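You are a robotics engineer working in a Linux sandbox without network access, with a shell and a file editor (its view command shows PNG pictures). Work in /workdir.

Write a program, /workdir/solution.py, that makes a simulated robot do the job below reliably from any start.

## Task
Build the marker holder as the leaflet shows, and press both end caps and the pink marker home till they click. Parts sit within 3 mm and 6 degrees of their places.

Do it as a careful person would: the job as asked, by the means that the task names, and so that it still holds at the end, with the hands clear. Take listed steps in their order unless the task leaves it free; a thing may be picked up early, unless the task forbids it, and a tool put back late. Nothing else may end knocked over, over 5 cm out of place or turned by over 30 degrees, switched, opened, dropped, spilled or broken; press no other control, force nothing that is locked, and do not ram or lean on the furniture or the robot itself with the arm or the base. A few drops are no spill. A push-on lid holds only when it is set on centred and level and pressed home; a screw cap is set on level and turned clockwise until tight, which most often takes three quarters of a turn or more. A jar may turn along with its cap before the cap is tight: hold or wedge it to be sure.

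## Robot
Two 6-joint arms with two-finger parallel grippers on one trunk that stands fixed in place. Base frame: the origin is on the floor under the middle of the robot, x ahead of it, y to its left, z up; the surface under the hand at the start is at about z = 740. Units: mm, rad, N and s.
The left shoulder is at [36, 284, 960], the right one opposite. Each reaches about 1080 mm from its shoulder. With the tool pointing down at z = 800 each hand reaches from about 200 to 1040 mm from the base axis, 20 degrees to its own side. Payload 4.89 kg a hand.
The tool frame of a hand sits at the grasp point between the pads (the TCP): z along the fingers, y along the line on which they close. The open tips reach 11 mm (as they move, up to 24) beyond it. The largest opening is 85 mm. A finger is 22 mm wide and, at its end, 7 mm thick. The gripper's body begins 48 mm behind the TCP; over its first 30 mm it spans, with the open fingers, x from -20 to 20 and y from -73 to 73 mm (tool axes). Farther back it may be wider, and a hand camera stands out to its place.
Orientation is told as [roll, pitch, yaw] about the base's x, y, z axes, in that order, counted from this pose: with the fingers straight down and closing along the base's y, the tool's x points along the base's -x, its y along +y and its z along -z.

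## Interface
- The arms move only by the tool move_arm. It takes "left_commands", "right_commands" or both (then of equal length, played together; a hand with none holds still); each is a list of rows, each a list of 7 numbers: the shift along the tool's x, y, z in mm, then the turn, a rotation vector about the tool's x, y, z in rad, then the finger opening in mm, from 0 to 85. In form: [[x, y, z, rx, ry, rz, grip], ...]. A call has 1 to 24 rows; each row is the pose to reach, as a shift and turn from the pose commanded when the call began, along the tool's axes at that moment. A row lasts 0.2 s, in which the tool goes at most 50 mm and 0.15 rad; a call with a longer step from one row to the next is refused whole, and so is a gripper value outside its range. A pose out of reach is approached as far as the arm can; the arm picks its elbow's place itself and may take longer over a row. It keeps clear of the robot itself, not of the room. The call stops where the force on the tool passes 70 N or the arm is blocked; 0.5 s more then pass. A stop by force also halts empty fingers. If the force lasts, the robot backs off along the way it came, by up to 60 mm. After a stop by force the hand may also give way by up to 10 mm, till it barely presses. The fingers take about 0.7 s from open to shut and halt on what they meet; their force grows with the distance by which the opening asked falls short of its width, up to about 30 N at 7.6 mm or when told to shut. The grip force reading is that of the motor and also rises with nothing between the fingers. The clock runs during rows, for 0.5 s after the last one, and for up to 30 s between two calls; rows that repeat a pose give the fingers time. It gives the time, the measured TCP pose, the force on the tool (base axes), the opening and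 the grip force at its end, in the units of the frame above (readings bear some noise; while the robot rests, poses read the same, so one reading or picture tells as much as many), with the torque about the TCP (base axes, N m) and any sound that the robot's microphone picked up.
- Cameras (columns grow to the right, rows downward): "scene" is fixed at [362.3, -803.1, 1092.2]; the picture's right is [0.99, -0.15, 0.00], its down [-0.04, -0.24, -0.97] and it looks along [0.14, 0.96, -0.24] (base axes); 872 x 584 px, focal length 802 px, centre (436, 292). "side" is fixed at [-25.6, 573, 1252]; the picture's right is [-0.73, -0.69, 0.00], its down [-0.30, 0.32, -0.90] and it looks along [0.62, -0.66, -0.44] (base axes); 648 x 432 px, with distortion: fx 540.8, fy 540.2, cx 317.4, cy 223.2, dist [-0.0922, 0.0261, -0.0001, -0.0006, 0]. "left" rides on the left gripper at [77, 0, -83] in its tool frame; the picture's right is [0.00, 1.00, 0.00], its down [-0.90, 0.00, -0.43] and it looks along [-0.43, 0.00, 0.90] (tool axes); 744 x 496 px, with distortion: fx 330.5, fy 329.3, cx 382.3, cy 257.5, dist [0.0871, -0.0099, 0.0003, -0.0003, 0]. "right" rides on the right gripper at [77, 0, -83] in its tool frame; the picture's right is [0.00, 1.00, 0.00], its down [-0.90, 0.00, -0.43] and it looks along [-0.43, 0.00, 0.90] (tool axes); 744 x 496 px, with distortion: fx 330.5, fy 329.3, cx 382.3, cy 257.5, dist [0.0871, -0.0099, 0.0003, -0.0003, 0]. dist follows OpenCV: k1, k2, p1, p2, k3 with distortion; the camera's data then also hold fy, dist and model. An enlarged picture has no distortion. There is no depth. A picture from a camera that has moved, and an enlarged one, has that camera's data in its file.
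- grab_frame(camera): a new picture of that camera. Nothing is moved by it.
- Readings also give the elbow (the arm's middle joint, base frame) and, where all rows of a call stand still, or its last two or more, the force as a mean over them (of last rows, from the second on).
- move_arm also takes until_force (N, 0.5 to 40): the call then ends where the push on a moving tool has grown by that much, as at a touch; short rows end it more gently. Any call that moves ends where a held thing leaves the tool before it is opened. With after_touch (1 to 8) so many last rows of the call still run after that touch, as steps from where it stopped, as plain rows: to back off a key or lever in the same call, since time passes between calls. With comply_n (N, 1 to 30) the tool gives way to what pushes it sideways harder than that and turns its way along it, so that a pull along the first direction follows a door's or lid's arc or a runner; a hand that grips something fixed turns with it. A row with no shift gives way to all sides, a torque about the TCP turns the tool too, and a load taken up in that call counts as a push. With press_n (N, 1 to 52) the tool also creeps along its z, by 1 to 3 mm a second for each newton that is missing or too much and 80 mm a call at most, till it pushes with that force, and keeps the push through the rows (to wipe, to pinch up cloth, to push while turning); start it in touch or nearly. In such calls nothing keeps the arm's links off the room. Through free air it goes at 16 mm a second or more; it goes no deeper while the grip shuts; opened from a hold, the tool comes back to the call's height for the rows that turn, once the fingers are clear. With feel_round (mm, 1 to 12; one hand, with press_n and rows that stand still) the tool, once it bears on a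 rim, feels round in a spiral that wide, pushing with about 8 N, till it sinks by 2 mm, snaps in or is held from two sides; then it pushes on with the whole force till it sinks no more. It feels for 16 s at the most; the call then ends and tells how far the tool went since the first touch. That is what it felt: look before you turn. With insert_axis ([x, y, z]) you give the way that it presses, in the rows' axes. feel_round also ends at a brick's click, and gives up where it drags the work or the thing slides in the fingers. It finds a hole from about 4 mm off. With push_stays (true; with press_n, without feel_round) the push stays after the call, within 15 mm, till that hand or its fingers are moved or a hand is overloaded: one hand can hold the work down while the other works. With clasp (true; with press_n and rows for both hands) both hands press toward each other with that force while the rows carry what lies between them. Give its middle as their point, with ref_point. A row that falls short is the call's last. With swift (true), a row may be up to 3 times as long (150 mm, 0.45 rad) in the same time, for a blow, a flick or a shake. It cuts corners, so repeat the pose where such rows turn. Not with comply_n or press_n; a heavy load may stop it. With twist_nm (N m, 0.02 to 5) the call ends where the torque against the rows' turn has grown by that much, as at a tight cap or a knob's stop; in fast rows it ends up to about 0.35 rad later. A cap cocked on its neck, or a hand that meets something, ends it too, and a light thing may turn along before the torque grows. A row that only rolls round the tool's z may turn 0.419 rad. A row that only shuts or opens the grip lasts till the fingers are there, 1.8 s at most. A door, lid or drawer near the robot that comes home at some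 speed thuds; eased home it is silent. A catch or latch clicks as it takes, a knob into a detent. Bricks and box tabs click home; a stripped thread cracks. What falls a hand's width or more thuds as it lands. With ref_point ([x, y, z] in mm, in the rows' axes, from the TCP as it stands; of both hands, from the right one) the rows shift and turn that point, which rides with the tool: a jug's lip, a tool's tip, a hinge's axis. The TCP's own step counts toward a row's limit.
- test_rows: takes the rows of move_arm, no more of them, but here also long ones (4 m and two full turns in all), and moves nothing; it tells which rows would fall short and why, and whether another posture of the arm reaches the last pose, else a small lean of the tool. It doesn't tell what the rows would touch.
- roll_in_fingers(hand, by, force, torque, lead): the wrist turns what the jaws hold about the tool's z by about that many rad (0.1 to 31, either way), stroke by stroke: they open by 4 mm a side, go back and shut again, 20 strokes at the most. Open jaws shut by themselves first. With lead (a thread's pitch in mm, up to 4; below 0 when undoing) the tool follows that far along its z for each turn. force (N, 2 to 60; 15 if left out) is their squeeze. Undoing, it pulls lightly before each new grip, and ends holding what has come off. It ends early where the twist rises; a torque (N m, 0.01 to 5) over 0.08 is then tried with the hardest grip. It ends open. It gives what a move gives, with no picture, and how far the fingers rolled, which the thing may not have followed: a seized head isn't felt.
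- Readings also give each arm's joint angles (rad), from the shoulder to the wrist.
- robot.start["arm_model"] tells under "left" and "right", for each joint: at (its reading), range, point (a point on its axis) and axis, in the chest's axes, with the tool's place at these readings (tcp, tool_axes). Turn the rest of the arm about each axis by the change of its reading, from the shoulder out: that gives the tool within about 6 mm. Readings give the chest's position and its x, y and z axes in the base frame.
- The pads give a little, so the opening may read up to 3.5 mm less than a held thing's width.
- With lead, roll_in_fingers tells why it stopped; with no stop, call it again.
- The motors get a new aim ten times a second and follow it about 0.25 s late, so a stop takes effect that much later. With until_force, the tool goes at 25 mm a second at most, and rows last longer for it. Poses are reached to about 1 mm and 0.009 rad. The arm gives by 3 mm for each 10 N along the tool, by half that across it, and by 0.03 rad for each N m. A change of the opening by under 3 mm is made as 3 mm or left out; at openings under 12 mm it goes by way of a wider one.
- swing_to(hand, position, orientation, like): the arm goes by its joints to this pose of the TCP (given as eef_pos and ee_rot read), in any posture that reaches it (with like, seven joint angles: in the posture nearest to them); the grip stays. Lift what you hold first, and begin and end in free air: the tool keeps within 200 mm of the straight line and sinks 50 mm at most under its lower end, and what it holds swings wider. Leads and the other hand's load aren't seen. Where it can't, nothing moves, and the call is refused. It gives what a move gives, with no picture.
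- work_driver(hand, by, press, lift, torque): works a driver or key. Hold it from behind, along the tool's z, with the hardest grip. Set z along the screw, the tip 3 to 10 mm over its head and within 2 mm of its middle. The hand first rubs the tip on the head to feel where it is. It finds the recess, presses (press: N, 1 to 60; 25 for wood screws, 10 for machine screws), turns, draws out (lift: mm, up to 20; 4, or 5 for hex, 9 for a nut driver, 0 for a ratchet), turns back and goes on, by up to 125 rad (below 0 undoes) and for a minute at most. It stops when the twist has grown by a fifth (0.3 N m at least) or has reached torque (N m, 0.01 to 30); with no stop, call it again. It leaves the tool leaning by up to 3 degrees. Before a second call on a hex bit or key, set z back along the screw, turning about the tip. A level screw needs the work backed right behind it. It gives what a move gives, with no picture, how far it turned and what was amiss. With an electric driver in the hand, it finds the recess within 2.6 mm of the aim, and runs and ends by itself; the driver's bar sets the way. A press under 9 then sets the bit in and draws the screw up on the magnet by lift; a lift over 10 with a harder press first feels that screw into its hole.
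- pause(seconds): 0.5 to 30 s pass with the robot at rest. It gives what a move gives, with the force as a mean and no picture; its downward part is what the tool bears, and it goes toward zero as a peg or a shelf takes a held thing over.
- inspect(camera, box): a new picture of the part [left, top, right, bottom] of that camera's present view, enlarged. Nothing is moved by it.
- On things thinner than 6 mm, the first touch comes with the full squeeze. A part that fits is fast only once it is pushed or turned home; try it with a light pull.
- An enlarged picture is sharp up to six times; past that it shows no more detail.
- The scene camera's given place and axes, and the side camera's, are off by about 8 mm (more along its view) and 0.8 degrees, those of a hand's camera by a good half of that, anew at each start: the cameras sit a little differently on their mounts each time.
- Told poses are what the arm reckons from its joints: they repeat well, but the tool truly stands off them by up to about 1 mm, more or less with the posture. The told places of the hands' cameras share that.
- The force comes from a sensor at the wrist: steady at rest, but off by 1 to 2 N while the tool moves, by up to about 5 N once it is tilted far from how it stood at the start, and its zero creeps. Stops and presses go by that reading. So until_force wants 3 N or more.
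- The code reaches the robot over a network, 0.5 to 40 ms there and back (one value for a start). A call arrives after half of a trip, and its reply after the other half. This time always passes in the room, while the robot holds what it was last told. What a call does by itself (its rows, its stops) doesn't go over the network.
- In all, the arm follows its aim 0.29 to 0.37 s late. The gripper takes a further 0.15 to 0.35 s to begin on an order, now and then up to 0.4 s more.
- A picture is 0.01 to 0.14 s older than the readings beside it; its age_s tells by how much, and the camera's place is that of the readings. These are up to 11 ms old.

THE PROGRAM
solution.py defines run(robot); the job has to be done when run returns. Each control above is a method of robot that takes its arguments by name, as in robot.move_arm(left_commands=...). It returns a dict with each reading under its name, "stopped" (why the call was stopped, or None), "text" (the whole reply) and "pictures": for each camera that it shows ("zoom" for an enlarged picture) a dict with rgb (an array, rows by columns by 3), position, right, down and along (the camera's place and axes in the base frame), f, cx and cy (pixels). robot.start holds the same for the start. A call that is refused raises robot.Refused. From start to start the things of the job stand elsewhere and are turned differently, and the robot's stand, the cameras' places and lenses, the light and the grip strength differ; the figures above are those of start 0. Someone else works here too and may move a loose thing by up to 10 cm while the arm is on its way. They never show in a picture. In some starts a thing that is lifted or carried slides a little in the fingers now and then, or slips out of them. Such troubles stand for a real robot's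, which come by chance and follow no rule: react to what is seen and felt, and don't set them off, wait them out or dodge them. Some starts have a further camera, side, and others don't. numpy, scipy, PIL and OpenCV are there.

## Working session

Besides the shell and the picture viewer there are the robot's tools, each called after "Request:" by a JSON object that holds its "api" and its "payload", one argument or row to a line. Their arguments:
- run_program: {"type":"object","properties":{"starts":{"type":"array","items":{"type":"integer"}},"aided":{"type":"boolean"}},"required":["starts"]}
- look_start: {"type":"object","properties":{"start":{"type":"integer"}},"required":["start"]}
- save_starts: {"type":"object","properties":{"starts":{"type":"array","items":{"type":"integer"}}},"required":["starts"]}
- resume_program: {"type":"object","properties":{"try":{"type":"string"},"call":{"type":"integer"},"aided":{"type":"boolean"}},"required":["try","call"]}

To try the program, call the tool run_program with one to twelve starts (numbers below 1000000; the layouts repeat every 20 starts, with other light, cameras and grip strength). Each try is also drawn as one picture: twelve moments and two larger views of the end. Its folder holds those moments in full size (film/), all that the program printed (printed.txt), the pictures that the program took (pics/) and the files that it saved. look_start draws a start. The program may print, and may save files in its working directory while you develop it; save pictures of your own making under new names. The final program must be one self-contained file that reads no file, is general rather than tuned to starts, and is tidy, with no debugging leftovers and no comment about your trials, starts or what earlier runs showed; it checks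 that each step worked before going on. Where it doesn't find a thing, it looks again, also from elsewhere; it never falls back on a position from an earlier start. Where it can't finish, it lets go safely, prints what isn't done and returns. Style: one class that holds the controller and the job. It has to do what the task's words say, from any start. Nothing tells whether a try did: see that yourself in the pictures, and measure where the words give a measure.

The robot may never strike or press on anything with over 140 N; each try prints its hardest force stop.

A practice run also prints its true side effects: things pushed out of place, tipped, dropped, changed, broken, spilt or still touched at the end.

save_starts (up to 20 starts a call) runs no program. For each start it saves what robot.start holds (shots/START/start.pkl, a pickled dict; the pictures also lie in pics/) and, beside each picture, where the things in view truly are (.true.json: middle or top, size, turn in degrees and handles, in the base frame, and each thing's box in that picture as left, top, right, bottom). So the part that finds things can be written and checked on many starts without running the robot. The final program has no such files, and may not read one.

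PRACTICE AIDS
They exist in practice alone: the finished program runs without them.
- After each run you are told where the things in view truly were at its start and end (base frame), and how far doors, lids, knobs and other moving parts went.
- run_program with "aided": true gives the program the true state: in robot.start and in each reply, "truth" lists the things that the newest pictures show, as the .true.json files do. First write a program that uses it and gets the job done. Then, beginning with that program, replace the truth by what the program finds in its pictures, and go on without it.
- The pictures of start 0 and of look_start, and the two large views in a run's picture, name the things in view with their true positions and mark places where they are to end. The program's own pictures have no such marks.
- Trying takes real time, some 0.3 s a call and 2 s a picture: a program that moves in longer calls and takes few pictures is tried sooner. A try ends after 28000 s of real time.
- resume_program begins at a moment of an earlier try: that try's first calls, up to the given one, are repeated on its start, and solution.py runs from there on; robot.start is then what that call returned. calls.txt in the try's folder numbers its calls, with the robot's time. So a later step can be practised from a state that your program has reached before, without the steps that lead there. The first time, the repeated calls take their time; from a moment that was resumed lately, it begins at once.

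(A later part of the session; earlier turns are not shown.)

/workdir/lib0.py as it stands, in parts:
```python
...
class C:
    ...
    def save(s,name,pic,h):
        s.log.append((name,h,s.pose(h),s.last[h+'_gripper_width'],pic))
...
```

Request:
{"api": "run_program", "payload": {
  "starts": [500,501,502,503,504,505,506,507,508,509],
  "aided": false
}}

```text
start 500: the program ran to its end; ended at 317 s after 326 calls; force stops 0; side effects: none; picture: runs/035_start500/film.png
truly, at the start (base frame, mm): holder base middle [550.0, -17.0, 806.0], turned 113.0 degrees; coil spring middle [454.0, 73.0, 758.0], turned 29.0 degrees; coil spring middle [390.0, 106.0, 758.0], turned 61.0 degrees; blue carriage middle [489.0, 246.0, 752.0], turned -96.0 degrees; red bridge middle [603.0, -181.0, 745.0], turned -6.0 degrees; end cap middle [370.0, 62.0, 747.0], turned -17.0 degrees; end cap middle [569.0, -120.0, 747.0], turned 96.0 degrees; pink marker middle [590.0, 113.0, 808.0], turned -103.0 degrees; sensor amplifier middle [598.0, -335.0, 748.0], turned -10.0 degrees; holder leaflet middle [821.0, 51.0, 873.0], turned -81.0 degrees; brown mailer left lid wing middle [593.0, -436.0, 741.0], turned to 0.0 degrees (shut 90.0, open 0.0); peg board middle [601.0, 161.0, 757.0], turned -103.0 degrees; brown mailer left back ear middle [517.0, -432.0, 741.0], turned to 0.0 degrees (shut 90.0, open 0.0); brown mailer lid middle [593.0, -530.0, 741.0], turned to -0.0 degrees (shut 90.0, open 0.0); brown mailer left inner wall middle [444.0, -358.0, 741.0], turned to -0.0 degrees (shut 90.0, open 0.0); brown mailer left wall top middle [444.0, -389.0, 741.0], turned to -0.0 degrees (shut 90.0, open 0.0)
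truly, at the end (base frame, mm): holder base middle [550.0, -17.0, 806.0], turned 113.0 degrees; coil spring middle [562.0, -45.0, 792.0], turned 13.0 degrees; coil spring middle [539.0, 11.0, 792.0], turned 49.0 degrees; blue carriage middle [551.0, -17.0, 822.0], turned 113.0 degrees; red bridge middle [551.0, -17.0, 857.0], turned -67.0 degrees; end cap middle [539.0, 11.0, 870.0], turned -17.0 degrees; end cap middle [562.0, -45.0, 870.0], turned 127.0 degrees; pink marker middle [551.0, -17.0, 874.0], turned -103.0 degrees; brown mailer front wall middle [369.0, -530.0, 741.0], turned to 0.0 degrees (shut 90.0, open 0.0); pinion middle [448.0, 560.0, 755.0], turned -90.0 degrees; brown mailer middle [444.0, -530.0, 741.0], turned -90.0 degrees; brown mailer left front ear middle [371.0, -432.0, 741.0], turned to -0.0 degrees (shut 90.0, open 0.0); brown mailer right front ear middle [371.0, -628.0, 741.0], turned to -0.0 degrees (shut 90.0, open 0.0); brown mailer left outer wall middle [444.0, -420.0, 741.0], turned to -0.0 degrees (shut 90.0, open 0.0); brown mailer right outer wall middle [444.0, -640.0, 741.0], turned to -0.0 degrees (shut 90.0, open 0.0); brown mailer back wall middle [519.0, -530.0, 741.0], turned to -0.0 degrees (shut 90.0, open 0.0)
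truly, parts that move: brown mailer left lid wing turns from 90 (shut) to 0 (open) degrees: 0 at the start, 0 to 0 on the way, 0 at the end; brown mailer left back ear turns from 90 (shut) to 0 (open) degrees: 0 at the start, 0 to 0 on the way, 0 at the end; brown mailer lid turns from 90 (shut) to 0 (open) degrees: -0 at the start, -0 to -0 on the way, -0 at the end; brown mailer left inner wall turns from 90 (shut) to 0 (open) degrees: -0 at the start, -0 to -0 on the way, -0 at the end; brown mailer left wall top turns from 90 (shut) to 0 (open) degrees: -0 at the start, -0 to -0 on the way, -0 at the end; brown mailer left outer wall turns from 90 (shut) to 0 (open) degrees: -0 at the start, -0 to -0 on the way, -0 at the end; brown mailer right outer wall turns from 90 (shut) to 0 (open) degrees: -0 at the start, -0 to -0 on the way, -0 at the end; brown mailer back wall turns from 90 (shut) to 0 (open) degrees: -0 at the start, -0 to -0 on the way, -0 at the end
The marker holder is built.

start 501: the program ran to its end; ended at 448 s after 443 calls; force stops 0; side effects: none; picture: runs/035_start501/film.png
truly, at the start (base frame, mm): holder base middle [482.0, -158.0, 806.0], turned -38.0 degrees; coil spring middle [524.0, 27.0, 758.0], turned 90.0 degrees; coil spring middle [533.0, 165.0, 758.0], turned 11.0 degrees; blue carriage middle [287.0, -22.0, 752.0], turned 106.0 degrees; red bridge middle [356.0, -242.0, 745.0], turned 83.0 degrees; end cap middle [393.0, -334.0, 747.0], turned 73.0 degrees; end cap middle [307.0, -311.0, 747.0], turned -172.0 degrees; pink marker middle [443.0, -9.0, 808.0], turned -99.0 degrees; holder leaflet middle [700.0, -155.0, 873.0], turned -85.0 degrees; sensor amplifier middle [498.0, -485.0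, 748.0], turned -10.0 degrees; peg board middle [451.0, 39.0, 757.0], turned -99.0 degrees; brown mailer left inner wall middle [344.0, -508.0, 741.0], turned to -0.0 degrees (shut 90.0, open 0.0); brown mailer left wall top middle [344.0, -539.0, 741.0], turned to -0.0 degrees (shut 90.0, open 0.0); brown mailer left back ear middle [417.0, -582.0, 741.0], turned to 0.0 degrees (shut 90.0, open 0.0); brown mailer left outer wall middle [344.0, -570.0, 741.0], turned to -0.0 degrees (shut 90.0, open 0.0); brown mailer left lid wing middle [494.0, -586.0, 741.0], turned to 0.0 degrees (shut 90.0, open 0.0)
truly, at the end (base frame, mm): holder base middle [482.0, -158.0, 806.0], turned -38.0 degrees; coil spring middle [507.0, -177.0, 792.0], turned 109.0 degrees; coil spring middle [459.0, -140.0, 792.0], turned 4.0 degrees; blue carriage middle [483.0, -158.0, 822.0], turned 142.0 degrees; red bridge middle [483.0, -158.0, 857.0], turned -38.0 degrees; end cap middle [459.0, -139.0, 870.0], turned 70.0 degrees; end cap middle [506.0, -177.0, 870.0], turned -127.0 degrees; pink marker middle [483.0, -158.0, 874.0], turned -100.0 degrees; gripper body middle [437.0, 550.0, 770.0], turned -90.0 degrees; brown mailer left inner wall middle [344.0, -508.0, 741.0], turned to -0.0 degrees (shut 90.0, open 0.0); brown mailer left wall top middle [344.0, -539.0, 741.0], turned to -0.0 degrees (shut 90.0, open 0.0); brown mailer left outer wall middle [344.0, -570.0, 741.0], turned to -0.0 degrees (shut 90.0, open 0.0); pinion middle [348.0, 410.0, 755.0], turned -90.0 degrees; brown mailer left back ear middle [417.0, -582.0, 741.0], turned to 0.0 degrees (shut 90.0, open 0.0); sensor amplifier middle [498.0, -485.0, 748.0], turned -10.0 degrees; brown mailer left front ear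 middle [271.0, -582.0, 741.0], turned to -0.0 degrees (shut 90.0, open 0.0)
truly, parts that move: brown mailer left inner wall turns from 90 (shut) to 0 (open) degrees: -0 at the start, -0 to -0 on the way, -0 at the end; brown mailer left wall top turns from 90 (shut) to 0 (open) degrees: -0 at the start, -0 to -0 on the way, -0 at the end; brown mailer left back ear turns from 90 (shut) to 0 (open) degrees: 0 at the start, 0 to 0 on the way, 0 at the end; brown mailer left outer wall turns from 90 (shut) to 0 (open) degrees: -0 at the start, -0 to -0 on the way, -0 at the end; brown mailer left lid wing turns from 90 (shut) to 0 (open) degrees: 0 at the start, 0 to 0 on the way, 0 at the end; brown mailer left front ear turns from 90 (shut) to 0 (open) degrees: -0 at the start, -0 to -0 on the way, -0 at the end; brown mailer back wall turns from 90 (shut) to 0 (open) degrees: -0 at the start, -0 to -0 on the way, -0 at the end; brown mailer lid turns from 90 (shut) to 0 (open) degrees: -0 at the start, -0 to -0 on the way, -0 at the end
Setback: the cap is not where it was
Setback: the marker has slipped out of the fingers
The marker holder is built.

start 502: the program ran to its end; ended at 324 s after 325 calls; force stops 0; side effects: none; picture: runs/035_start502/film.png
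truly, at the start (base frame, mm): holder base middle [515.0, 38.0, 806.0], turned -65.0 degrees; coil spring middle [352.0, -9.0, 758.0], turned -68.0 degrees; coil spring middle [478.0, 151.0, 758.0], turned 79.0 degrees; blue carriage middle [440.0, 223.0, 752.0], turned -16.0 degrees; red bridge middle [387.0, -111.0, 745.0], turned 177.0 degrees; end cap middle [483.0, -91.0, 747.0], turned 35.0 degrees; end cap middle [456.0, -196.0, 747.0], turned -163.0 degrees; pink marker middle [537.0, 221.0, 808.0], turned -124.0 degrees; sensor amplifier middle [548.0, -335.0, 748.0], turned -10.0 degrees; peg board middle [564.0, 262.0, 757.0], turned -124.0 degrees; brown mailer left lid wing middle [543.0, -436.0, 741.0], turned to 0.0 degrees (shut 90.0, open 0.0); mailer leaflet middle [797.0, -530.0, 873.0], turned -90.0 degrees; brown mailer left back ear middle [467.0, -432.0, 741.0], turned to 0.0 degrees (shut 90.0, open 0.0); brown mailer tuck flap middle [614.0, -530.0, 741.0], turned to -0.0 degrees (shut 90.0, open 0.0); brown mailer lid middle [543.0, -530.0, 741.0], turned to -0.0 degrees (shut 90.0, open 0.0); holder leaflet middle [724.0, -81.0, 873.0], turned -85.0 degrees
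truly, at the end (base frame, mm): holder base middle [516.0, 38.0, 806.0], turned -65.0 degrees; coil spring middle [503.0, 66.0, 792.0], turned -106.0 degrees; coil spring middle [528.0, 11.0, 792.0], turned 5.0 degrees; blue carriage middle [516.0, 38.0, 822.0], turned -65.0 degrees; red bridge middle [516.0, 38.0, 857.0], turned 115.0 degrees; end cap middle [528.0, 11.0, 870.0], turned 35.0 degrees; end cap middle [503.0, 66.0, 870.0], turned -163.0 degrees; pink marker middle [516.0, 38.0, 874.0], turned -124.0 degrees; pinion middle [398.0, 560.0, 755.0], turned -90.0 degrees; brown mailer middle [394.0, -530.0, 741.0], turned -90.0 degrees; brown mailer front wall middle [319.0, -530.0, 741.0], turned to 0.0 degrees (shut 90.0, open 0.0); brown mailer back wall middle [469.0, -530.0, 741.0], turned to -0.0 degrees (shut 90.0, open 0.0); brown mailer left outer wall middle [394.0, -420.0, 741.0], turned to -0.0 degrees (shut 90.0, open 0.0); brown mailer left front ear middle [321.0, -432.0, 741.0], turned to -0.0 degrees (shut 90.0, open 0.0); brown mailer right outer wall middle [394.0, -640.0, 741.0], turned to -0.0 degrees (shut 90.0, open 0.0); scrap tray middle [518.0, 500.0, 754.0], turned -90.0 degrees
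truly, parts that move: brown mailer left lid wing turns from 90 (shut) to 0 (open) degrees: 0 at the start, 0 to 0 on the way, 0 at the end; brown mailer left back ear turns from 90 (shut) to 0 (open) degrees: 0 at the start, 0 to 0 on the way, 0 at the end; brown mailer tuck flap turns from 90 (shut) to 0 (open) degrees: -0 at the start, -0 to -0 on the way, -0 at the end; brown mailer lid turns from 90 (shut) to 0 (open) degrees: -0 at the start, -0 to -0 on the way, -0 at the end; brown mailer front wall turns from 90 (shut) to 0 (open) degrees: 0 at the start, 0 to 0 on the way, 0 at the end; brown mailer back wall turns from 90 (shut) to 0 (open) degrees: -0 at the start, -0 to -0 on the way, -0 at the end; brown mailer left outer wall turns from 90 (shut) to 0 (open) degrees: -0 at the start, -0 to -0 on the way, -0 at the end; brown mailer left front ear turns from 90 (shut) to 0 (open) degrees: -0 at the start, -0 to -0 on the way, -0 at the end
The marker holder is built.

start 503: the program ran to its end; ended at 367 s after 381 calls; force stops 0; side effects: none; picture: runs/035_start503/film.png
truly, at the start (base frame, mm): holder base middle [590.0, -213.0, 806.0], turned 39.0 degrees; coil spring middle [635.0, 11.0, 758.0], turned -147.0 degrees; coil spring middle [759.0, 169.0, 767.0], turned -126.0 degrees; blue carriage middle [621.0, 207.0, 752.0], turned 141.0 degrees; red bridge middle [645.0, -43.0, 745.0], turned 169.0 degrees; end cap middle [737.0, -112.0, 747.0], turned -59.0 degrees; end cap middle [722.0, -156.0, 747.0], turned 130.0 degrees; pink marker middle [713.0, 70.0, 808.0], turned -109.0 degrees; brown mailer left inner wall middle [544.0, -408.0, 741.0], turned to -0.0 degrees (shut 90.0, open 0.0); brown mailer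 left wall top middle [544.0, -438.0, 741.0], turned to -0.0 degrees (shut 90.0, open 0.0); brown mailer left outer wall middle [544.0, -470.0, 741.0], turned to -0.0 degrees (shut 90.0, open 0.0); brown mailer left front ear middle [471.0, -482.0, 741.0], turned to -0.0 degrees (shut 90.0, open 0.0); sensor amplifier middle [698.0, -385.0, 748.0], turned -10.0 degrees; brown mailer left back ear middle [617.0, -482.0, 741.0], turned to 0.0 degrees (shut 90.0, open 0.0); peg board middle [730.0, 116.0, 757.0], turned -109.0 degrees; brown mailer left lid wing middle [693.0, -486.0, 741.0], turned to 0.0 degrees (shut 90.0, open 0.0)
truly, at the end (base frame, mm): holder base middle [590.0, -213.0, 806.0], turned 39.0 degrees; coil spring middle [614.0, -194.0, 792.0], turned -145.0 degrees; coil spring middle [567.0, -232.0, 792.0], turned -147.0 degrees; blue carriage middle [591.0, -213.0, 822.0], turned -141.0 degrees; red bridge middle [590.0, -213.0, 857.0], turned -141.0 degrees; end cap middle [567.0, -232.0, 870.0], turned -60.0 degrees; end cap middle [614.0, -194.0, 870.0], turned 84.0 degrees; pink marker middle [591.0, -213.0, 874.0], turned -104.0 degrees; brown mailer left front ear middle [471.0, -482.0, 741.0], turned to -0.0 degrees (shut 90.0, open 0.0); brown mailer front wall middle [470.0, -580.0, 741.0], turned to 0.0 degrees (shut 90.0, open 0.0); pinion middle [548.0, 510.0, 755.0], turned -90.0 degrees; brown mailer left outer wall middle [544.0, -470.0, 741.0], turned to -0.0 degrees (shut 90.0, open 0.0); brown mailer middle [544.0, -580.0, 741.0], turned -90.0 degrees; brown mailer right front ear middle [471.0, -678.0, 741.0], turned to -0.0 degrees (shut 90.0, open 0.0); brown mailer left wall top middle [544.0, -438.0, 741.0], turned to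 -0.0 degrees (shut 90.0, open 0.0); brown mailer left inner wall middle [544.0, -408.0, 741.0], turned to -0.0 degrees (shut 90.0, open 0.0)
truly, parts that move: brown mailer left inner wall turns from 90 (shut) to 0 (open) degrees: -0 at the start, -0 to -0 on the way, -0 at the end; brown mailer left wall top turns from 90 (shut) to 0 (open) degrees: -0 at the start, -0 to -0 on the way, -0 at the end; brown mailer left outer wall turns from 90 (shut) to 0 (open) degrees: -0 at the start, -0 to -0 on the way, -0 at the end; brown mailer left front ear turns from 90 (shut) to 0 (open) degrees: -0 at the start, -0 to -0 on the way, -0 at the end; brown mailer left back ear turns from 90 (shut) to 0 (open) degrees: 0 at the start, 0 to 0 on the way, 0 at the end; brown mailer left lid wing turns from 90 (shut) to 0 (open) degrees: 0 at the start, 0 to 0 on the way, 0 at the end; brown mailer front wall turns from 90 (shut) to 0 (open) degrees: 0 at the start, 0 to 0 on the way, 0 at the end; brown mailer right front ear turns from 90 (shut) to 0 (open) degrees: -0 at the start, -0 to -0 on the way, -0 at the end
The marker holder is built.

start 504: the program ran to its end; ended at 405 s after 412 calls; force stops 0; side effects: none; picture: runs/035_start504/film.png
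truly, at the start (base frame, mm): holder base middle [755.0, 116.0, 806.0], turned -84.0 degrees; coil spring middle [935.0, -99.0, 758.0], turned -85.0 degrees; coil spring middle [818.0, 224.0, 758.0], turned 101.0 degrees; blue carriage middle [755.0, -45.0, 752.0], turned -159.0 degrees; red bridge middle [863.0, -138.0, 745.0], turned -33.0 degrees; end cap middle [921.0, 221.0, 747.0], turned 70.0 degrees; end cap middle [896.0, -225.0, 747.0], turned -62.0 degrees; pink marker middle [868.0, 148.0, 808.0], turned -90.0 degrees; brown mailer left inner wall middle [744.0, -408.0, 741.0], turned to -0.0 degrees (shut 90.0, open 0.0); brown mailer left wall top middle [744.0, -439.0, 741.0], turned to -0.0 degrees (shut 90.0, open 0.0); brown mailer left front ear middle [671.0, -482.0, 741.0], turned to -0.0 degrees (shut 90.0, open 0.0); brown mailer left outer wall middle [744.0, -470.0, 741.0], turned to -0.0 degrees (shut 90.0, open 0.0); pinion middle [748.0, 510.0, 755.0], turned -90.0 degrees; peg board middle [868.0, 197.0, 757.0], turned -90.0 degrees
truly, at the end (base frame, mm): holder base middle [756.0, 116.0, 806.0], turned -84.0 degrees; coil spring middle [752.0, 146.0, 792.0], turned -91.0 degrees; coil spring middle [759.0, 86.0, 792.0], turned 160.0 degrees; blue carriage middle [756.0, 116.0, 822.0], turned 96.0 degrees; red bridge middle [756.0, 116.0, 857.0], turned 96.0 degrees; end cap middle [759.0, 87.0, 870.0], turned 70.0 degrees; end cap middle [753.0, 146.0, 870.0], turned -32.0 degrees; pink marker middle [756.0, 116.0, 874.0], turned -89.0 degrees; brown mailer left front ear middle [671.0, -482.0, 741.0], turned to -0.0 degrees (shut 90.0, open 0.0); brown mailer front wall middle [669.0, -580.0, 741.0], turned to 0.0 degrees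 (shut 90.0, open 0.0)
truly, parts that move: brown mailer left inner wall turns from 90 (shut) to 0 (open) degrees: -0 at the start, -0 to -0 on the way, -0 at the end; brown mailer left wall top turns from 90 (shut) to 0 (open) degrees: -0 at the start, -0 to -0 on the way, -0 at the end; brown mailer left front ear turns from 90 (shut) to 0 (open) degrees: -0 at the start, -0 to -0 on the way, -0 at the end; brown mailer left outer wall turns from 90 (shut) to 0 (open) degrees: -0 at the start, -0 to -0 on the way, -0 at the end; brown mailer front wall turns from 90 (shut) to 0 (open) degrees: 0 at the start, 0 to 0 on the way, 0 at the end; brown mailer left lid wing turns from 90 (shut) to 0 (open) degrees: 0 at the start, 0 to 0 on the way, 0 at the end; brown mailer left back ear turns from 90 (shut) to 0 (open) degrees: 0 at the start, 0 to 0 on the way, 0 at the end; brown mailer tuck flap turns from 90 (shut) to 0 (open) degrees: -0 at the start, -0 to -0 on the way, -0 at the end
The marker holder is built.

start 505: the program ran to its end; ended at 429 s after 461 calls; force stops 0; side effects: none; picture: runs/035_start505/film.png
truly, at the start (base frame, mm): holder base middle [368.0, -216.0, 806.0], turned 39.0 degrees; coil spring middle [320.0, 180.0, 758.0], turned 171.0 degrees; coil spring middle [475.0, 38.0, 758.0], turned -68.0 degrees; blue carriage middle [471.0, 110.0, 752.0], turned -13.0 degrees; red bridge middle [342.0, 22.0, 745.0], turned 63.0 degrees; end cap middle [351.0, -67.0, 747.0], turned -156.0 degrees; end cap middle [473.0, -260.0, 747.0], turned -21.0 degrees; pink marker middle [408.0, 188.0, 808.0], turned -95.0 degrees; holder leaflet middle [695.0, 99.0, 873.0], turned -93.0 degrees; brown mailer left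 lid wing middle [493.0, -436.0, 741.0], turned to 0.0 degrees (shut 90.0, open 0.0); brown mailer lid middle [493.0, -530.0, 741.0], turned to -0.0 degrees (shut 90.0, open 0.0); brown mailer tuck flap middle [564.0, -530.0, 741.0], turned to -0.0 degrees (shut 90.0, open 0.0); mailer leaflet middle [747.0, -530.0, 873.0], turned -90.0 degrees; brown mailer left back ear middle [417.0, -432.0, 741.0], turned to 0.0 degrees (shut 90.0, open 0.0); sensor amplifier middle [498.0, -335.0, 748.0], turned -10.0 degrees; brown mailer back wall middle [419.0, -530.0, 741.0], turned to -0.0 degrees (shut 90.0, open 0.0)
truly, at the end (base frame, mm): holder base middle [368.0, -216.0, 806.0], turned 39.0 degrees; coil spring middle [345.0, -236.0, 792.0], turned -175.0 degrees; coil spring middle [392.0, -197.0, 792.0], turned -78.0 degrees; blue carriage middle [369.0, -216.0, 822.0], turned 39.0 degrees; red bridge middle [369.0, -216.0, 857.0], turned 39.0 degrees; end cap middle [345.0, -235.0, 870.0], turned -155.0 degrees; end cap middle [392.0, -197.0, 870.0], turned 57.0 degrees; pink marker middle [369.0, -216.0, 874.0], turned -101.0 degrees; brown mailer middle [344.0, -530.0, 741.0], turned -90.0 degrees; brown mailer back wall middle [419.0, -530.0, 741.0], turned to -0.0 degrees (shut 90.0, open 0.0); scrap tray middle [468.0, 500.0, 754.0], turned -90.0 degrees; brown mailer left back ear middle [417.0, -432.0, 741.0], turned to 0.0 degrees (shut 90.0, open 0.0); brown mailer left outer wall middle [344.0, -420.0, 741.0], turned to -0.0 degrees (shut 90.0, open 0.0); brown mailer front wall middle [270.0, -530.0, 741.0], turned to 0.0 degrees (shut 90.0, open 0.0); brown mailer lid middle [493.0, -530.0, 741.0], turned to -0.0 degrees (shut 90.0, open 0.0); brown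 mailer right back ear middle [417.0, -628.0, 741.0], turned to 0.0 degrees (shut 90.0, open 0.0)
truly, parts that move: brown mailer left lid wing turns from 90 (shut) to 0 (open) degrees: 0 at the start, 0 to 0 on the way, 0 at the end; brown mailer lid turns from 90 (shut) to 0 (open) degrees: -0 at the start, -0 to -0 on the way, -0 at the end; brown mailer tuck flap turns from 90 (shut) to 0 (open) degrees: -0 at the start, -0 to -0 on the way, -0 at the end; brown mailer left back ear turns from 90 (shut) to 0 (open) degrees: 0 at the start, 0 to 0 on the way, 0 at the end; brown mailer back wall turns from 90 (shut) to 0 (open) degrees: -0 at the start, -0 to -0 on the way, -0 at the end; brown mailer left outer wall turns from 90 (shut) to 0 (open) degrees: -0 at the start, -0 to -0 on the way, -0 at the end; brown mailer front wall turns from 90 (shut) to 0 (open) degrees: 0 at the start, 0 to 0 on the way, 0 at the end; brown mailer right back ear turns from 90 (shut) to 0 (open) degrees: 0 at the start, 0 to 0 on the way, 0 at the end
Setback: the carriage has slipped out of the fingers
Setback: the bridge has slipped out of the fingers
The marker holder is built.

start 506: the program ran to its end; ended at 320 s after 332 calls; force stops 0; side effects: none; picture: runs/035_start506/film.png
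truly, at the start (base frame, mm): holder base middle [336.0, -82.0, 806.0], turned 25.0 degrees; coil spring middle [484.0, 21.0, 758.0], turned 95.0 degrees; coil spring middle [538.0, 80.0, 758.0], turned 120.0 degrees; blue carriage middle [312.0, 183.0, 752.0], turned -23.0 degrees; red bridge middle [471.0, -28.0, 745.0], turned -16.0 degrees; end cap middle [572.0, 138.0, 747.0], turned -6.0 degrees; end cap middle [462.0, -176.0, 747.0], turned 1.0 degrees; pink marker middle [413.0, 94.0, 808.0], turned -121.0 degrees; mailer leaflet middle [747.0, -580.0, 873.0], turned -90.0 degrees; holder leaflet middle [722.0, 37.0, 873.0], turned -82.0 degrees; peg board middle [439.0, 136.0, 757.0], turned -121.0 degrees; sensor amplifier middle [498.0, -385.0, 748.0], turned -10.0 degrees; brown mailer left lid wing middle [493.0, -486.0, 741.0], turned to 0.0 degrees (shut 90.0, open 0.0); brown mailer tuck flap middle [564.0, -580.0, 741.0], turned to -0.0 degrees (shut 90.0, open 0.0); scrap tray middle [468.0, 450.0, 754.0], turned -90.0 degrees; brown mailer lid middle [493.0, -580.0, 741.0], turned to -0.0 degrees (shut 90.0, open 0.0)
truly, at the end (base frame, mm): holder base middle [336.0, -82.0, 806.0], turned 25.0 degrees; coil spring middle [364.0, -69.0, 792.0], turned 105.0 degrees; coil spring middle [309.0, -95.0, 792.0], turned 112.0 degrees; blue carriage middle [336.0, -82.0, 822.0], turned 25.0 degrees; red bridge middle [337.0, -82.0, 857.0], turned 25.0 degrees; end cap middle [309.0, -95.0, 870.0], turned -2.0 degrees; end cap middle [363.0, -69.0, 870.0], turned 1.0 degrees; pink marker middle [336.0, -82.0, 874.0], turned -121.0 degrees; pinion middle [348.0, 510.0, 755.0], turned -90.0 degrees; brown mailer left back ear middle [417.0, -482.0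, 741.0], turned to 0.0 degrees (shut 90.0, open 0.0); brown mailer left outer wall middle [344.0, -470.0, 741.0], turned to -0.0 degrees (shut 90.0, open 0.0); brown mailer middle [344.0, -580.0, 741.0], turned -90.0 degrees; brown mailer back wall middle [419.0, -580.0, 741.0], turned to -0.0 degrees (shut 90.0, open 0.0); scrap tray middle [468.0, 450.0, 754.0], turned -90.0 degrees; brown mailer left wall top middle [344.0, -439.0, 741.0], turned to -0.0 degrees (shut 90.0, open 0.0); gripper body middle [437.0, 650.0, 770.0], turned -90.0 degrees
truly, parts that move: brown mailer left lid wing turns from 90 (shut) to 0 (open) degrees: 0 at the start, 0 to 0 on the way, 0 at the end; brown mailer tuck flap turns from 90 (shut) to 0 (open) degrees: -0 at the start, -0 to -0 on the way, -0 at the end; brown mailer lid turns from 90 (shut) to 0 (open) degrees: -0 at the start, -0 to -0 on the way, -0 at the end; brown mailer left back ear turns from 90 (shut) to 0 (open) degrees: 0 at the start, 0 to 0 on the way, 0 at the end; brown mailer left outer wall turns from 90 (shut) to 0 (open) degrees: -0 at the start, -0 to -0 on the way, -0 at the end; brown mailer back wall turns from 90 (shut) to 0 (open) degrees: -0 at the start, -0 to -0 on the way, -0 at the end; brown mailer left wall top turns from 90 (shut) to 0 (open) degrees: -0 at the start, -0 to -0 on the way, -0 at the end; brown mailer left front ear turns from 90 (shut) to 0 (open) degrees: -0 at the start, -0 to -0 on the way, -0 at the end
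The marker holder is built.

start 507: the program ran to its end; ended at 477 s after 490 calls; force stops 0; side effects: none; picture: runs/035_start507/film.png
truly, at the start (base frame, mm): holder base middle [431.0, -119.0, 806.0], turned -124.0 degrees; coil spring middle [643.0, 3.0, 758.0], turned -147.0 degrees; coil spring middle [394.0, 227.0, 758.0], turned -36.0 degrees; blue carriage middle [480.0, 20.0, 752.0], turned -24.0 degrees; red bridge middle [476.0, -258.0, 745.0], turned -70.0 degrees; end cap middle [534.0, -91.0, 747.0], turned -56.0 degrees; end cap middle [661.0, -146.0, 747.0], turned 71.0 degrees; pink marker middle [583.0, 135.0, 808.0], turned -116.0 degrees; peg board middle [604.0, 179.0, 757.0], turned -116.0 degrees; sensor amplifier middle [598.0, -435.0, 748.0], turned -10.0 degrees; brown mailer left lid wing middle [593.0, -536.0, 741.0], turned to 0.0 degrees (shut 90.0, open 0.0); scrap tray middle [568.0, 400.0, 754.0], turned -90.0 degrees; mailer leaflet middle [847.0, -630.0, 873.0], turned -90.0 degrees; brown mailer left back ear middle [517.0, -532.0, 741.0], turned to 0.0 degrees (shut 90.0, open 0.0); brown mailer left inner wall middle [444.0, -458.0, 741.0], turned to -0.0 degrees (shut 90.0, open 0.0); holder leaflet middle [833.0, -4.0, 873.0], turned -96.0 degrees
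truly, at the end (base frame, mm): holder base middle [431.0, -119.0, 806.0], turned -124.0 degrees; coil spring middle [449.0, -94.0, 792.0], turned -129.0 degrees; coil spring middle [414.0, -144.0, 792.0], turned -18.0 degrees; blue carriage middle [431.0, -119.0, 822.0], turned 56.0 degrees; red bridge middle [432.0, -119.0, 857.0], turned -124.0 degrees; end cap middle [448.0, -94.0, 870.0], turned -26.0 degrees; end cap middle [415.0, -144.0, 870.0], turned 72.0 degrees; pink marker middle [431.0, -119.0, 874.0], turned -116.0 degrees; brown mailer left front ear middle [371.0, -532.0, 741.0], turned to -0.0 degrees (shut 90.0, open 0.0); pinion middle [448.0, 460.0, 755.0], turned -90.0 degrees; brown mailer left outer wall middle [444.0, -520.0, 741.0], turned to -0.0 degrees (shut 90.0, open 0.0); brown mailer left wall top middle [444.0, -489.0, 741.0], turned to -0.0 degrees (shut 90.0, open 0.0); brown mailer left inner wall middle [444.0, -458.0, 741.0], turned to -0.0 degrees (shut 90.0, open 0.0); brown mailer front wall middle [370.0, -630.0, 741.0], turned to 0.0 degrees (shut 90.0, open 0.0); brown mailer middle [444.0, -630.0, 741.0], turned -90.0 degrees; brown mailer left back ear middle [517.0, -532.0, 741.0], turned to 0.0 degrees (shut 90.0, open 0.0)
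truly, parts that move: brown mailer left lid wing turns from 90 (shut) to 0 (open) degrees: 0 at the start, 0 to 0 on the way, 0 at the end; brown mailer left back ear turns from 90 (shut) to 0 (open) degrees: 0 at the start, 0 to 0 on the way, 0 at the end; brown mailer left inner wall turns from 90 (shut) to 0 (open) degrees: -0 at the start, -0 to -0 on the way, -0 at the end; brown mailer left front ear turns from 90 (shut) to 0 (open) degrees: -0 at the start, -0 to -0 on the way, -0 at the end; brown mailer left outer wall turns from 90 (shut) to 0 (open) degrees: -0 at the start, -0 to -0 on the way, -0 at the end; brown mailer left wall top turns from 90 (shut) to 0 (open) degrees: -0 at the start, -0 to -0 on the way, -0 at the end; brown mailer front wall turns from 90 (shut) to 0 (open) degrees: 0 at the start, 0 to 0 on the way, 0 at the end; brown mailer back wall turns from 90 (shut) to 0 (open) degrees: -0 at the start, -0 to -0 on the way, -0 at the end
Setback: the bridge has slipped out of the fingers
Setback: the bridge has slipped out of the fingers
The marker holder is built.

start 508: the program ran to its end; ended at 381 s after 362 calls; force stops 0; side effects: none; picture: runs/035_start508/film.png
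truly, at the start (base frame, mm): holder base middle [540.0, -129.0, 806.0], turned -72.0 degrees; coil spring middle [489.0, 4.0, 758.0], turned -119.0 degrees; coil spring middle [392.0, 216.0, 758.0], turned -8.0 degrees; blue carriage middle [291.0, 153.0, 752.0], turned 85.0 degrees; red bridge middle [373.0, -79.0, 745.0], turned 52.0 degrees; end cap middle [458.0, -33.0, 747.0], turned 48.0 degrees; end cap middle [367.0, -311.0, 747.0], turned 154.0 degrees; pink marker middle [573.0, 86.0, 808.0], turned -100.0 degrees; sensor amplifier middle [548.0, -435.0, 748.0], turned -10.0 degrees; holder leaflet middle [764.0, 38.0, 873.0], turned -99.0 degrees; peg board middle [582.0, 134.0, 757.0], turned -100.0 degrees; brown mailer left lid wing middle [543.0, -536.0, 741.0], turned to 0.0 degrees (shut 90.0, open 0.0); brown mailer left inner wall middle [394.0, -458.0, 741.0], turned to -0.0 degrees (shut 90.0, open 0.0); brown mailer left back ear middle [467.0, -532.0, 741.0], turned to 0.0 degrees (shut 90.0, open 0.0); brown mailer left wall top middle [394.0, -489.0, 741.0], turned to -0.0 degrees (shut 90.0, open 0.0); brown mailer left outer wall middle [394.0, -520.0, 741.0], turned to -0.0 degrees (shut 90.0, open 0.0)
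truly, at the end (base frame, mm): holder base middle [540.0, -129.0, 806.0], turned -72.0 degrees; coil spring middle [549.0, -158.0, 792.0], turned -139.0 degrees; coil spring middle [531.0, -100.0, 792.0], turned -24.0 degrees; blue carriage middle [540.0, -129.0, 822.0], turned -72.0 degrees; red bridge middle [540.0, -129.0, 857.0], turned -71.0 degrees; end cap middle [549.0, -158.0, 870.0], turned 47.0 degrees; end cap middle [530.0, -101.0, 870.0], turned 153.0 degrees; pink marker middle [540.0, -129.0, 874.0], turned -100.0 degrees; pinion middle [398.0, 460.0, 755.0], turned -90.0 degrees; brown mailer left outer wall middle [394.0, -520.0, 741.0], turned to -0.0 degrees (shut 90.0, open 0.0); brown mailer left wall top middle [394.0, -489.0, 741.0], turned to -0.0 degrees (shut 90.0, open 0.0); brown mailer left front ear middle [321.0, -532.0, 741.0], turned to -0.0 degrees (shut 90.0, open 0.0); brown mailer left inner wall middle [394.0, -458.0, 741.0], turned to -0.0 degrees (shut 90.0, open 0.0); gripper body middle [487.0, 600.0, 770.0], turned -90.0 degrees; brown mailer left back ear middle [467.0, -532.0, 741.0], turned to 0.0 degrees (shut 90.0, open 0.0); brown mailer middle [394.0, -630.0, 741.0], turned -90.0 degrees
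truly, parts that move: brown mailer left lid wing turns from 90 (shut) to 0 (open) degrees: 0 at the start, 0 to 0 on the way, 0 at the end; brown mailer left inner wall turns from 90 (shut) to 0 (open) degrees: -0 at the start, -0 to -0 on the way, -0 at the end; brown mailer left back ear turns from 90 (shut) to 0 (open) degrees: 0 at the start, 0 to 0 on the way, 0 at the end; brown mailer left wall top turns from 90 (shut) to 0 (open) degrees: -0 at the start, -0 to -0 on the way, -0 at the end; brown mailer left outer wall turns from 90 (shut) to 0 (open) degrees: -0 at the start, -0 to -0 on the way, -0 at the end; brown mailer left front ear turns from 90 (shut) to 0 (open) degrees: -0 at the start, -0 to -0 on the way, -0 at the end; brown mailer front wall turns from 90 (shut) to 0 (open) degrees: 0 at the start, 0 to 0 on the way, 0 at the end; brown mailer back wall turns from 90 (shut) to 0 (open) degrees: -0 at the start, -0 to -0 on the way, -0 at the end
The marker holder is built.

start 509: the program ran to its end; ended at 350 s after 346 calls; force stops 0; side effects: none; picture: runs/035_start509/film.png
truly, at the start (base frame, mm): holder base middle [482.0, 90.0, 806.0], turned 95.0 degrees; coil spring middle [365.0, 289.0, 758.0], turned -124.0 degrees; coil spring middle [470.0, 193.0, 758.0], turned -166.0 degrees; blue carriage middle [324.0, 220.0, 752.0], turned 157.0 degrees; red bridge middle [332.0, -168.0, 745.0], turned -119.0 degrees; end cap middle [296.0, 135.0, 747.0], turned -178.0 degrees; end cap middle [258.0, 3.0, 747.0], turned -108.0 degrees; pink marker middle [502.0, 256.0, 808.0], turned -76.0 degrees; holder leaflet middle [717.0, 47.0, 873.0], turned -109.0 degrees; sensor amplifier middle [498.0, -285.0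, 748.0], turned -10.0 degrees; peg board middle [490.0, 303.0, 757.0], turned -76.0 degrees; brown mailer left lid wing middle [493.0, -386.0, 741.0], turned to 0.0 degrees (shut 90.0, open 0.0); brown mailer left inner wall middle [344.0, -308.0, 741.0], turned to -0.0 degrees (shut 90.0, open 0.0); brown mailer left back ear middle [417.0, -382.0, 741.0], turned to 0.0 degrees (shut 90.0, open 0.0); brown mailer left wall top middle [344.0, -339.0, 741.0], turned to -0.0 degrees (shut 90.0, open 0.0); brown mailer left outer wall middle [344.0, -370.0, 741.0], turned to -0.0 degrees (shut 90.0, open 0.0)
truly, at the end (base frame, mm): holder base middle [398.0, 103.0, 806.0], turned 95.0 degrees; coil spring middle [396.0, 132.0, 792.0], turned -167.0 degrees; coil spring middle [401.0, 72.0, 792.0], turned -137.0 degrees; blue carriage middle [398.0, 102.0, 822.0], turned 95.0 degrees; red bridge middle [398.0, 102.0, 857.0], turned 95.0 degrees; end cap middle [401.0, 73.0, 870.0], turned -179.0 degrees; end cap middle [395.0, 132.0, 870.0], turned -106.0 degrees; pink marker middle [398.0, 102.0, 874.0], turned -77.0 degrees; brown mailer middle [344.0, -480.0, 741.0], turned -90.0 degrees; brown mailer back wall middle [419.0, -480.0, 741.0], turned to -0.0 degrees (shut 90.0, open 0.0); pinion middle [348.0, 610.0, 755.0], turned -90.0 degrees; brown mailer right back ear middle [417.0, -578.0, 741.0], turned to 0.0 degrees (shut 90.0, open 0.0); scrap tray middle [468.0, 550.0, 754.0], turned -90.0 degrees; brown mailer right outer wall middle [344.0, -590.0, 741.0], turned to -0.0 degrees (shut 90.0, open 0.0); brown mailer right wall top middle [344.0, -621.0, 741.0], turned to -0.0 degrees (shut 90.0, open 0.0); brown mailer front wall middle [269.0, -480.0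, 741.0], turned to 0.0 degrees (shut 90.0, open 0.0)
truly, parts that move: brown mailer left lid wing turns from 90 (shut) to 0 (open) degrees: 0 at the start, 0 to 0 on the way, 0 at the end; brown mailer left inner wall turns from 90 (shut) to 0 (open) degrees: -0 at the start, -0 to -0 on the way, -0 at the end; brown mailer left back ear turns from 90 (shut) to 0 (open) degrees: 0 at the start, 0 to 0 on the way, 0 at the end; brown mailer left wall top turns from 90 (shut) to 0 (open) degrees: -0 at the start, -0 to -0 on the way, -0 at the end; brown mailer left outer wall turns from 90 (shut) to 0 (open) degrees: -0 at the start, -0 to -0 on the way, -0 at the end; brown mailer back wall turns from 90 (shut) to 0 (open) degrees: -0 at the start, -0 to -0 on the way, -0 at the end; brown mailer right back ear turns from 90 (shut) to 0 (open) degrees: 0 at the start, 0 to 0 on the way, 0 at the end; brown mailer right outer wall turns from 90 (shut) to 0 (open) degrees: -0 at the start, -0 to -0 on the way, -0 at the end
Setback: the holder is not where it was
The marker holder is built.
```

```bash
cd /workdir; md5sum solution.py; cmp solution.py runs/035_start509/solution.py && echo same; python3 -c "
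from PIL import Image
im=Image.open('runs/035_start509/film.png'); print(im.size); im.thumbnail((1300,1300)); im.save('/tmp/f.png')"
```

```text
8be765c5bd8146eff12bff6cabb3199f  solution.py
same
(1280, 1000)
```

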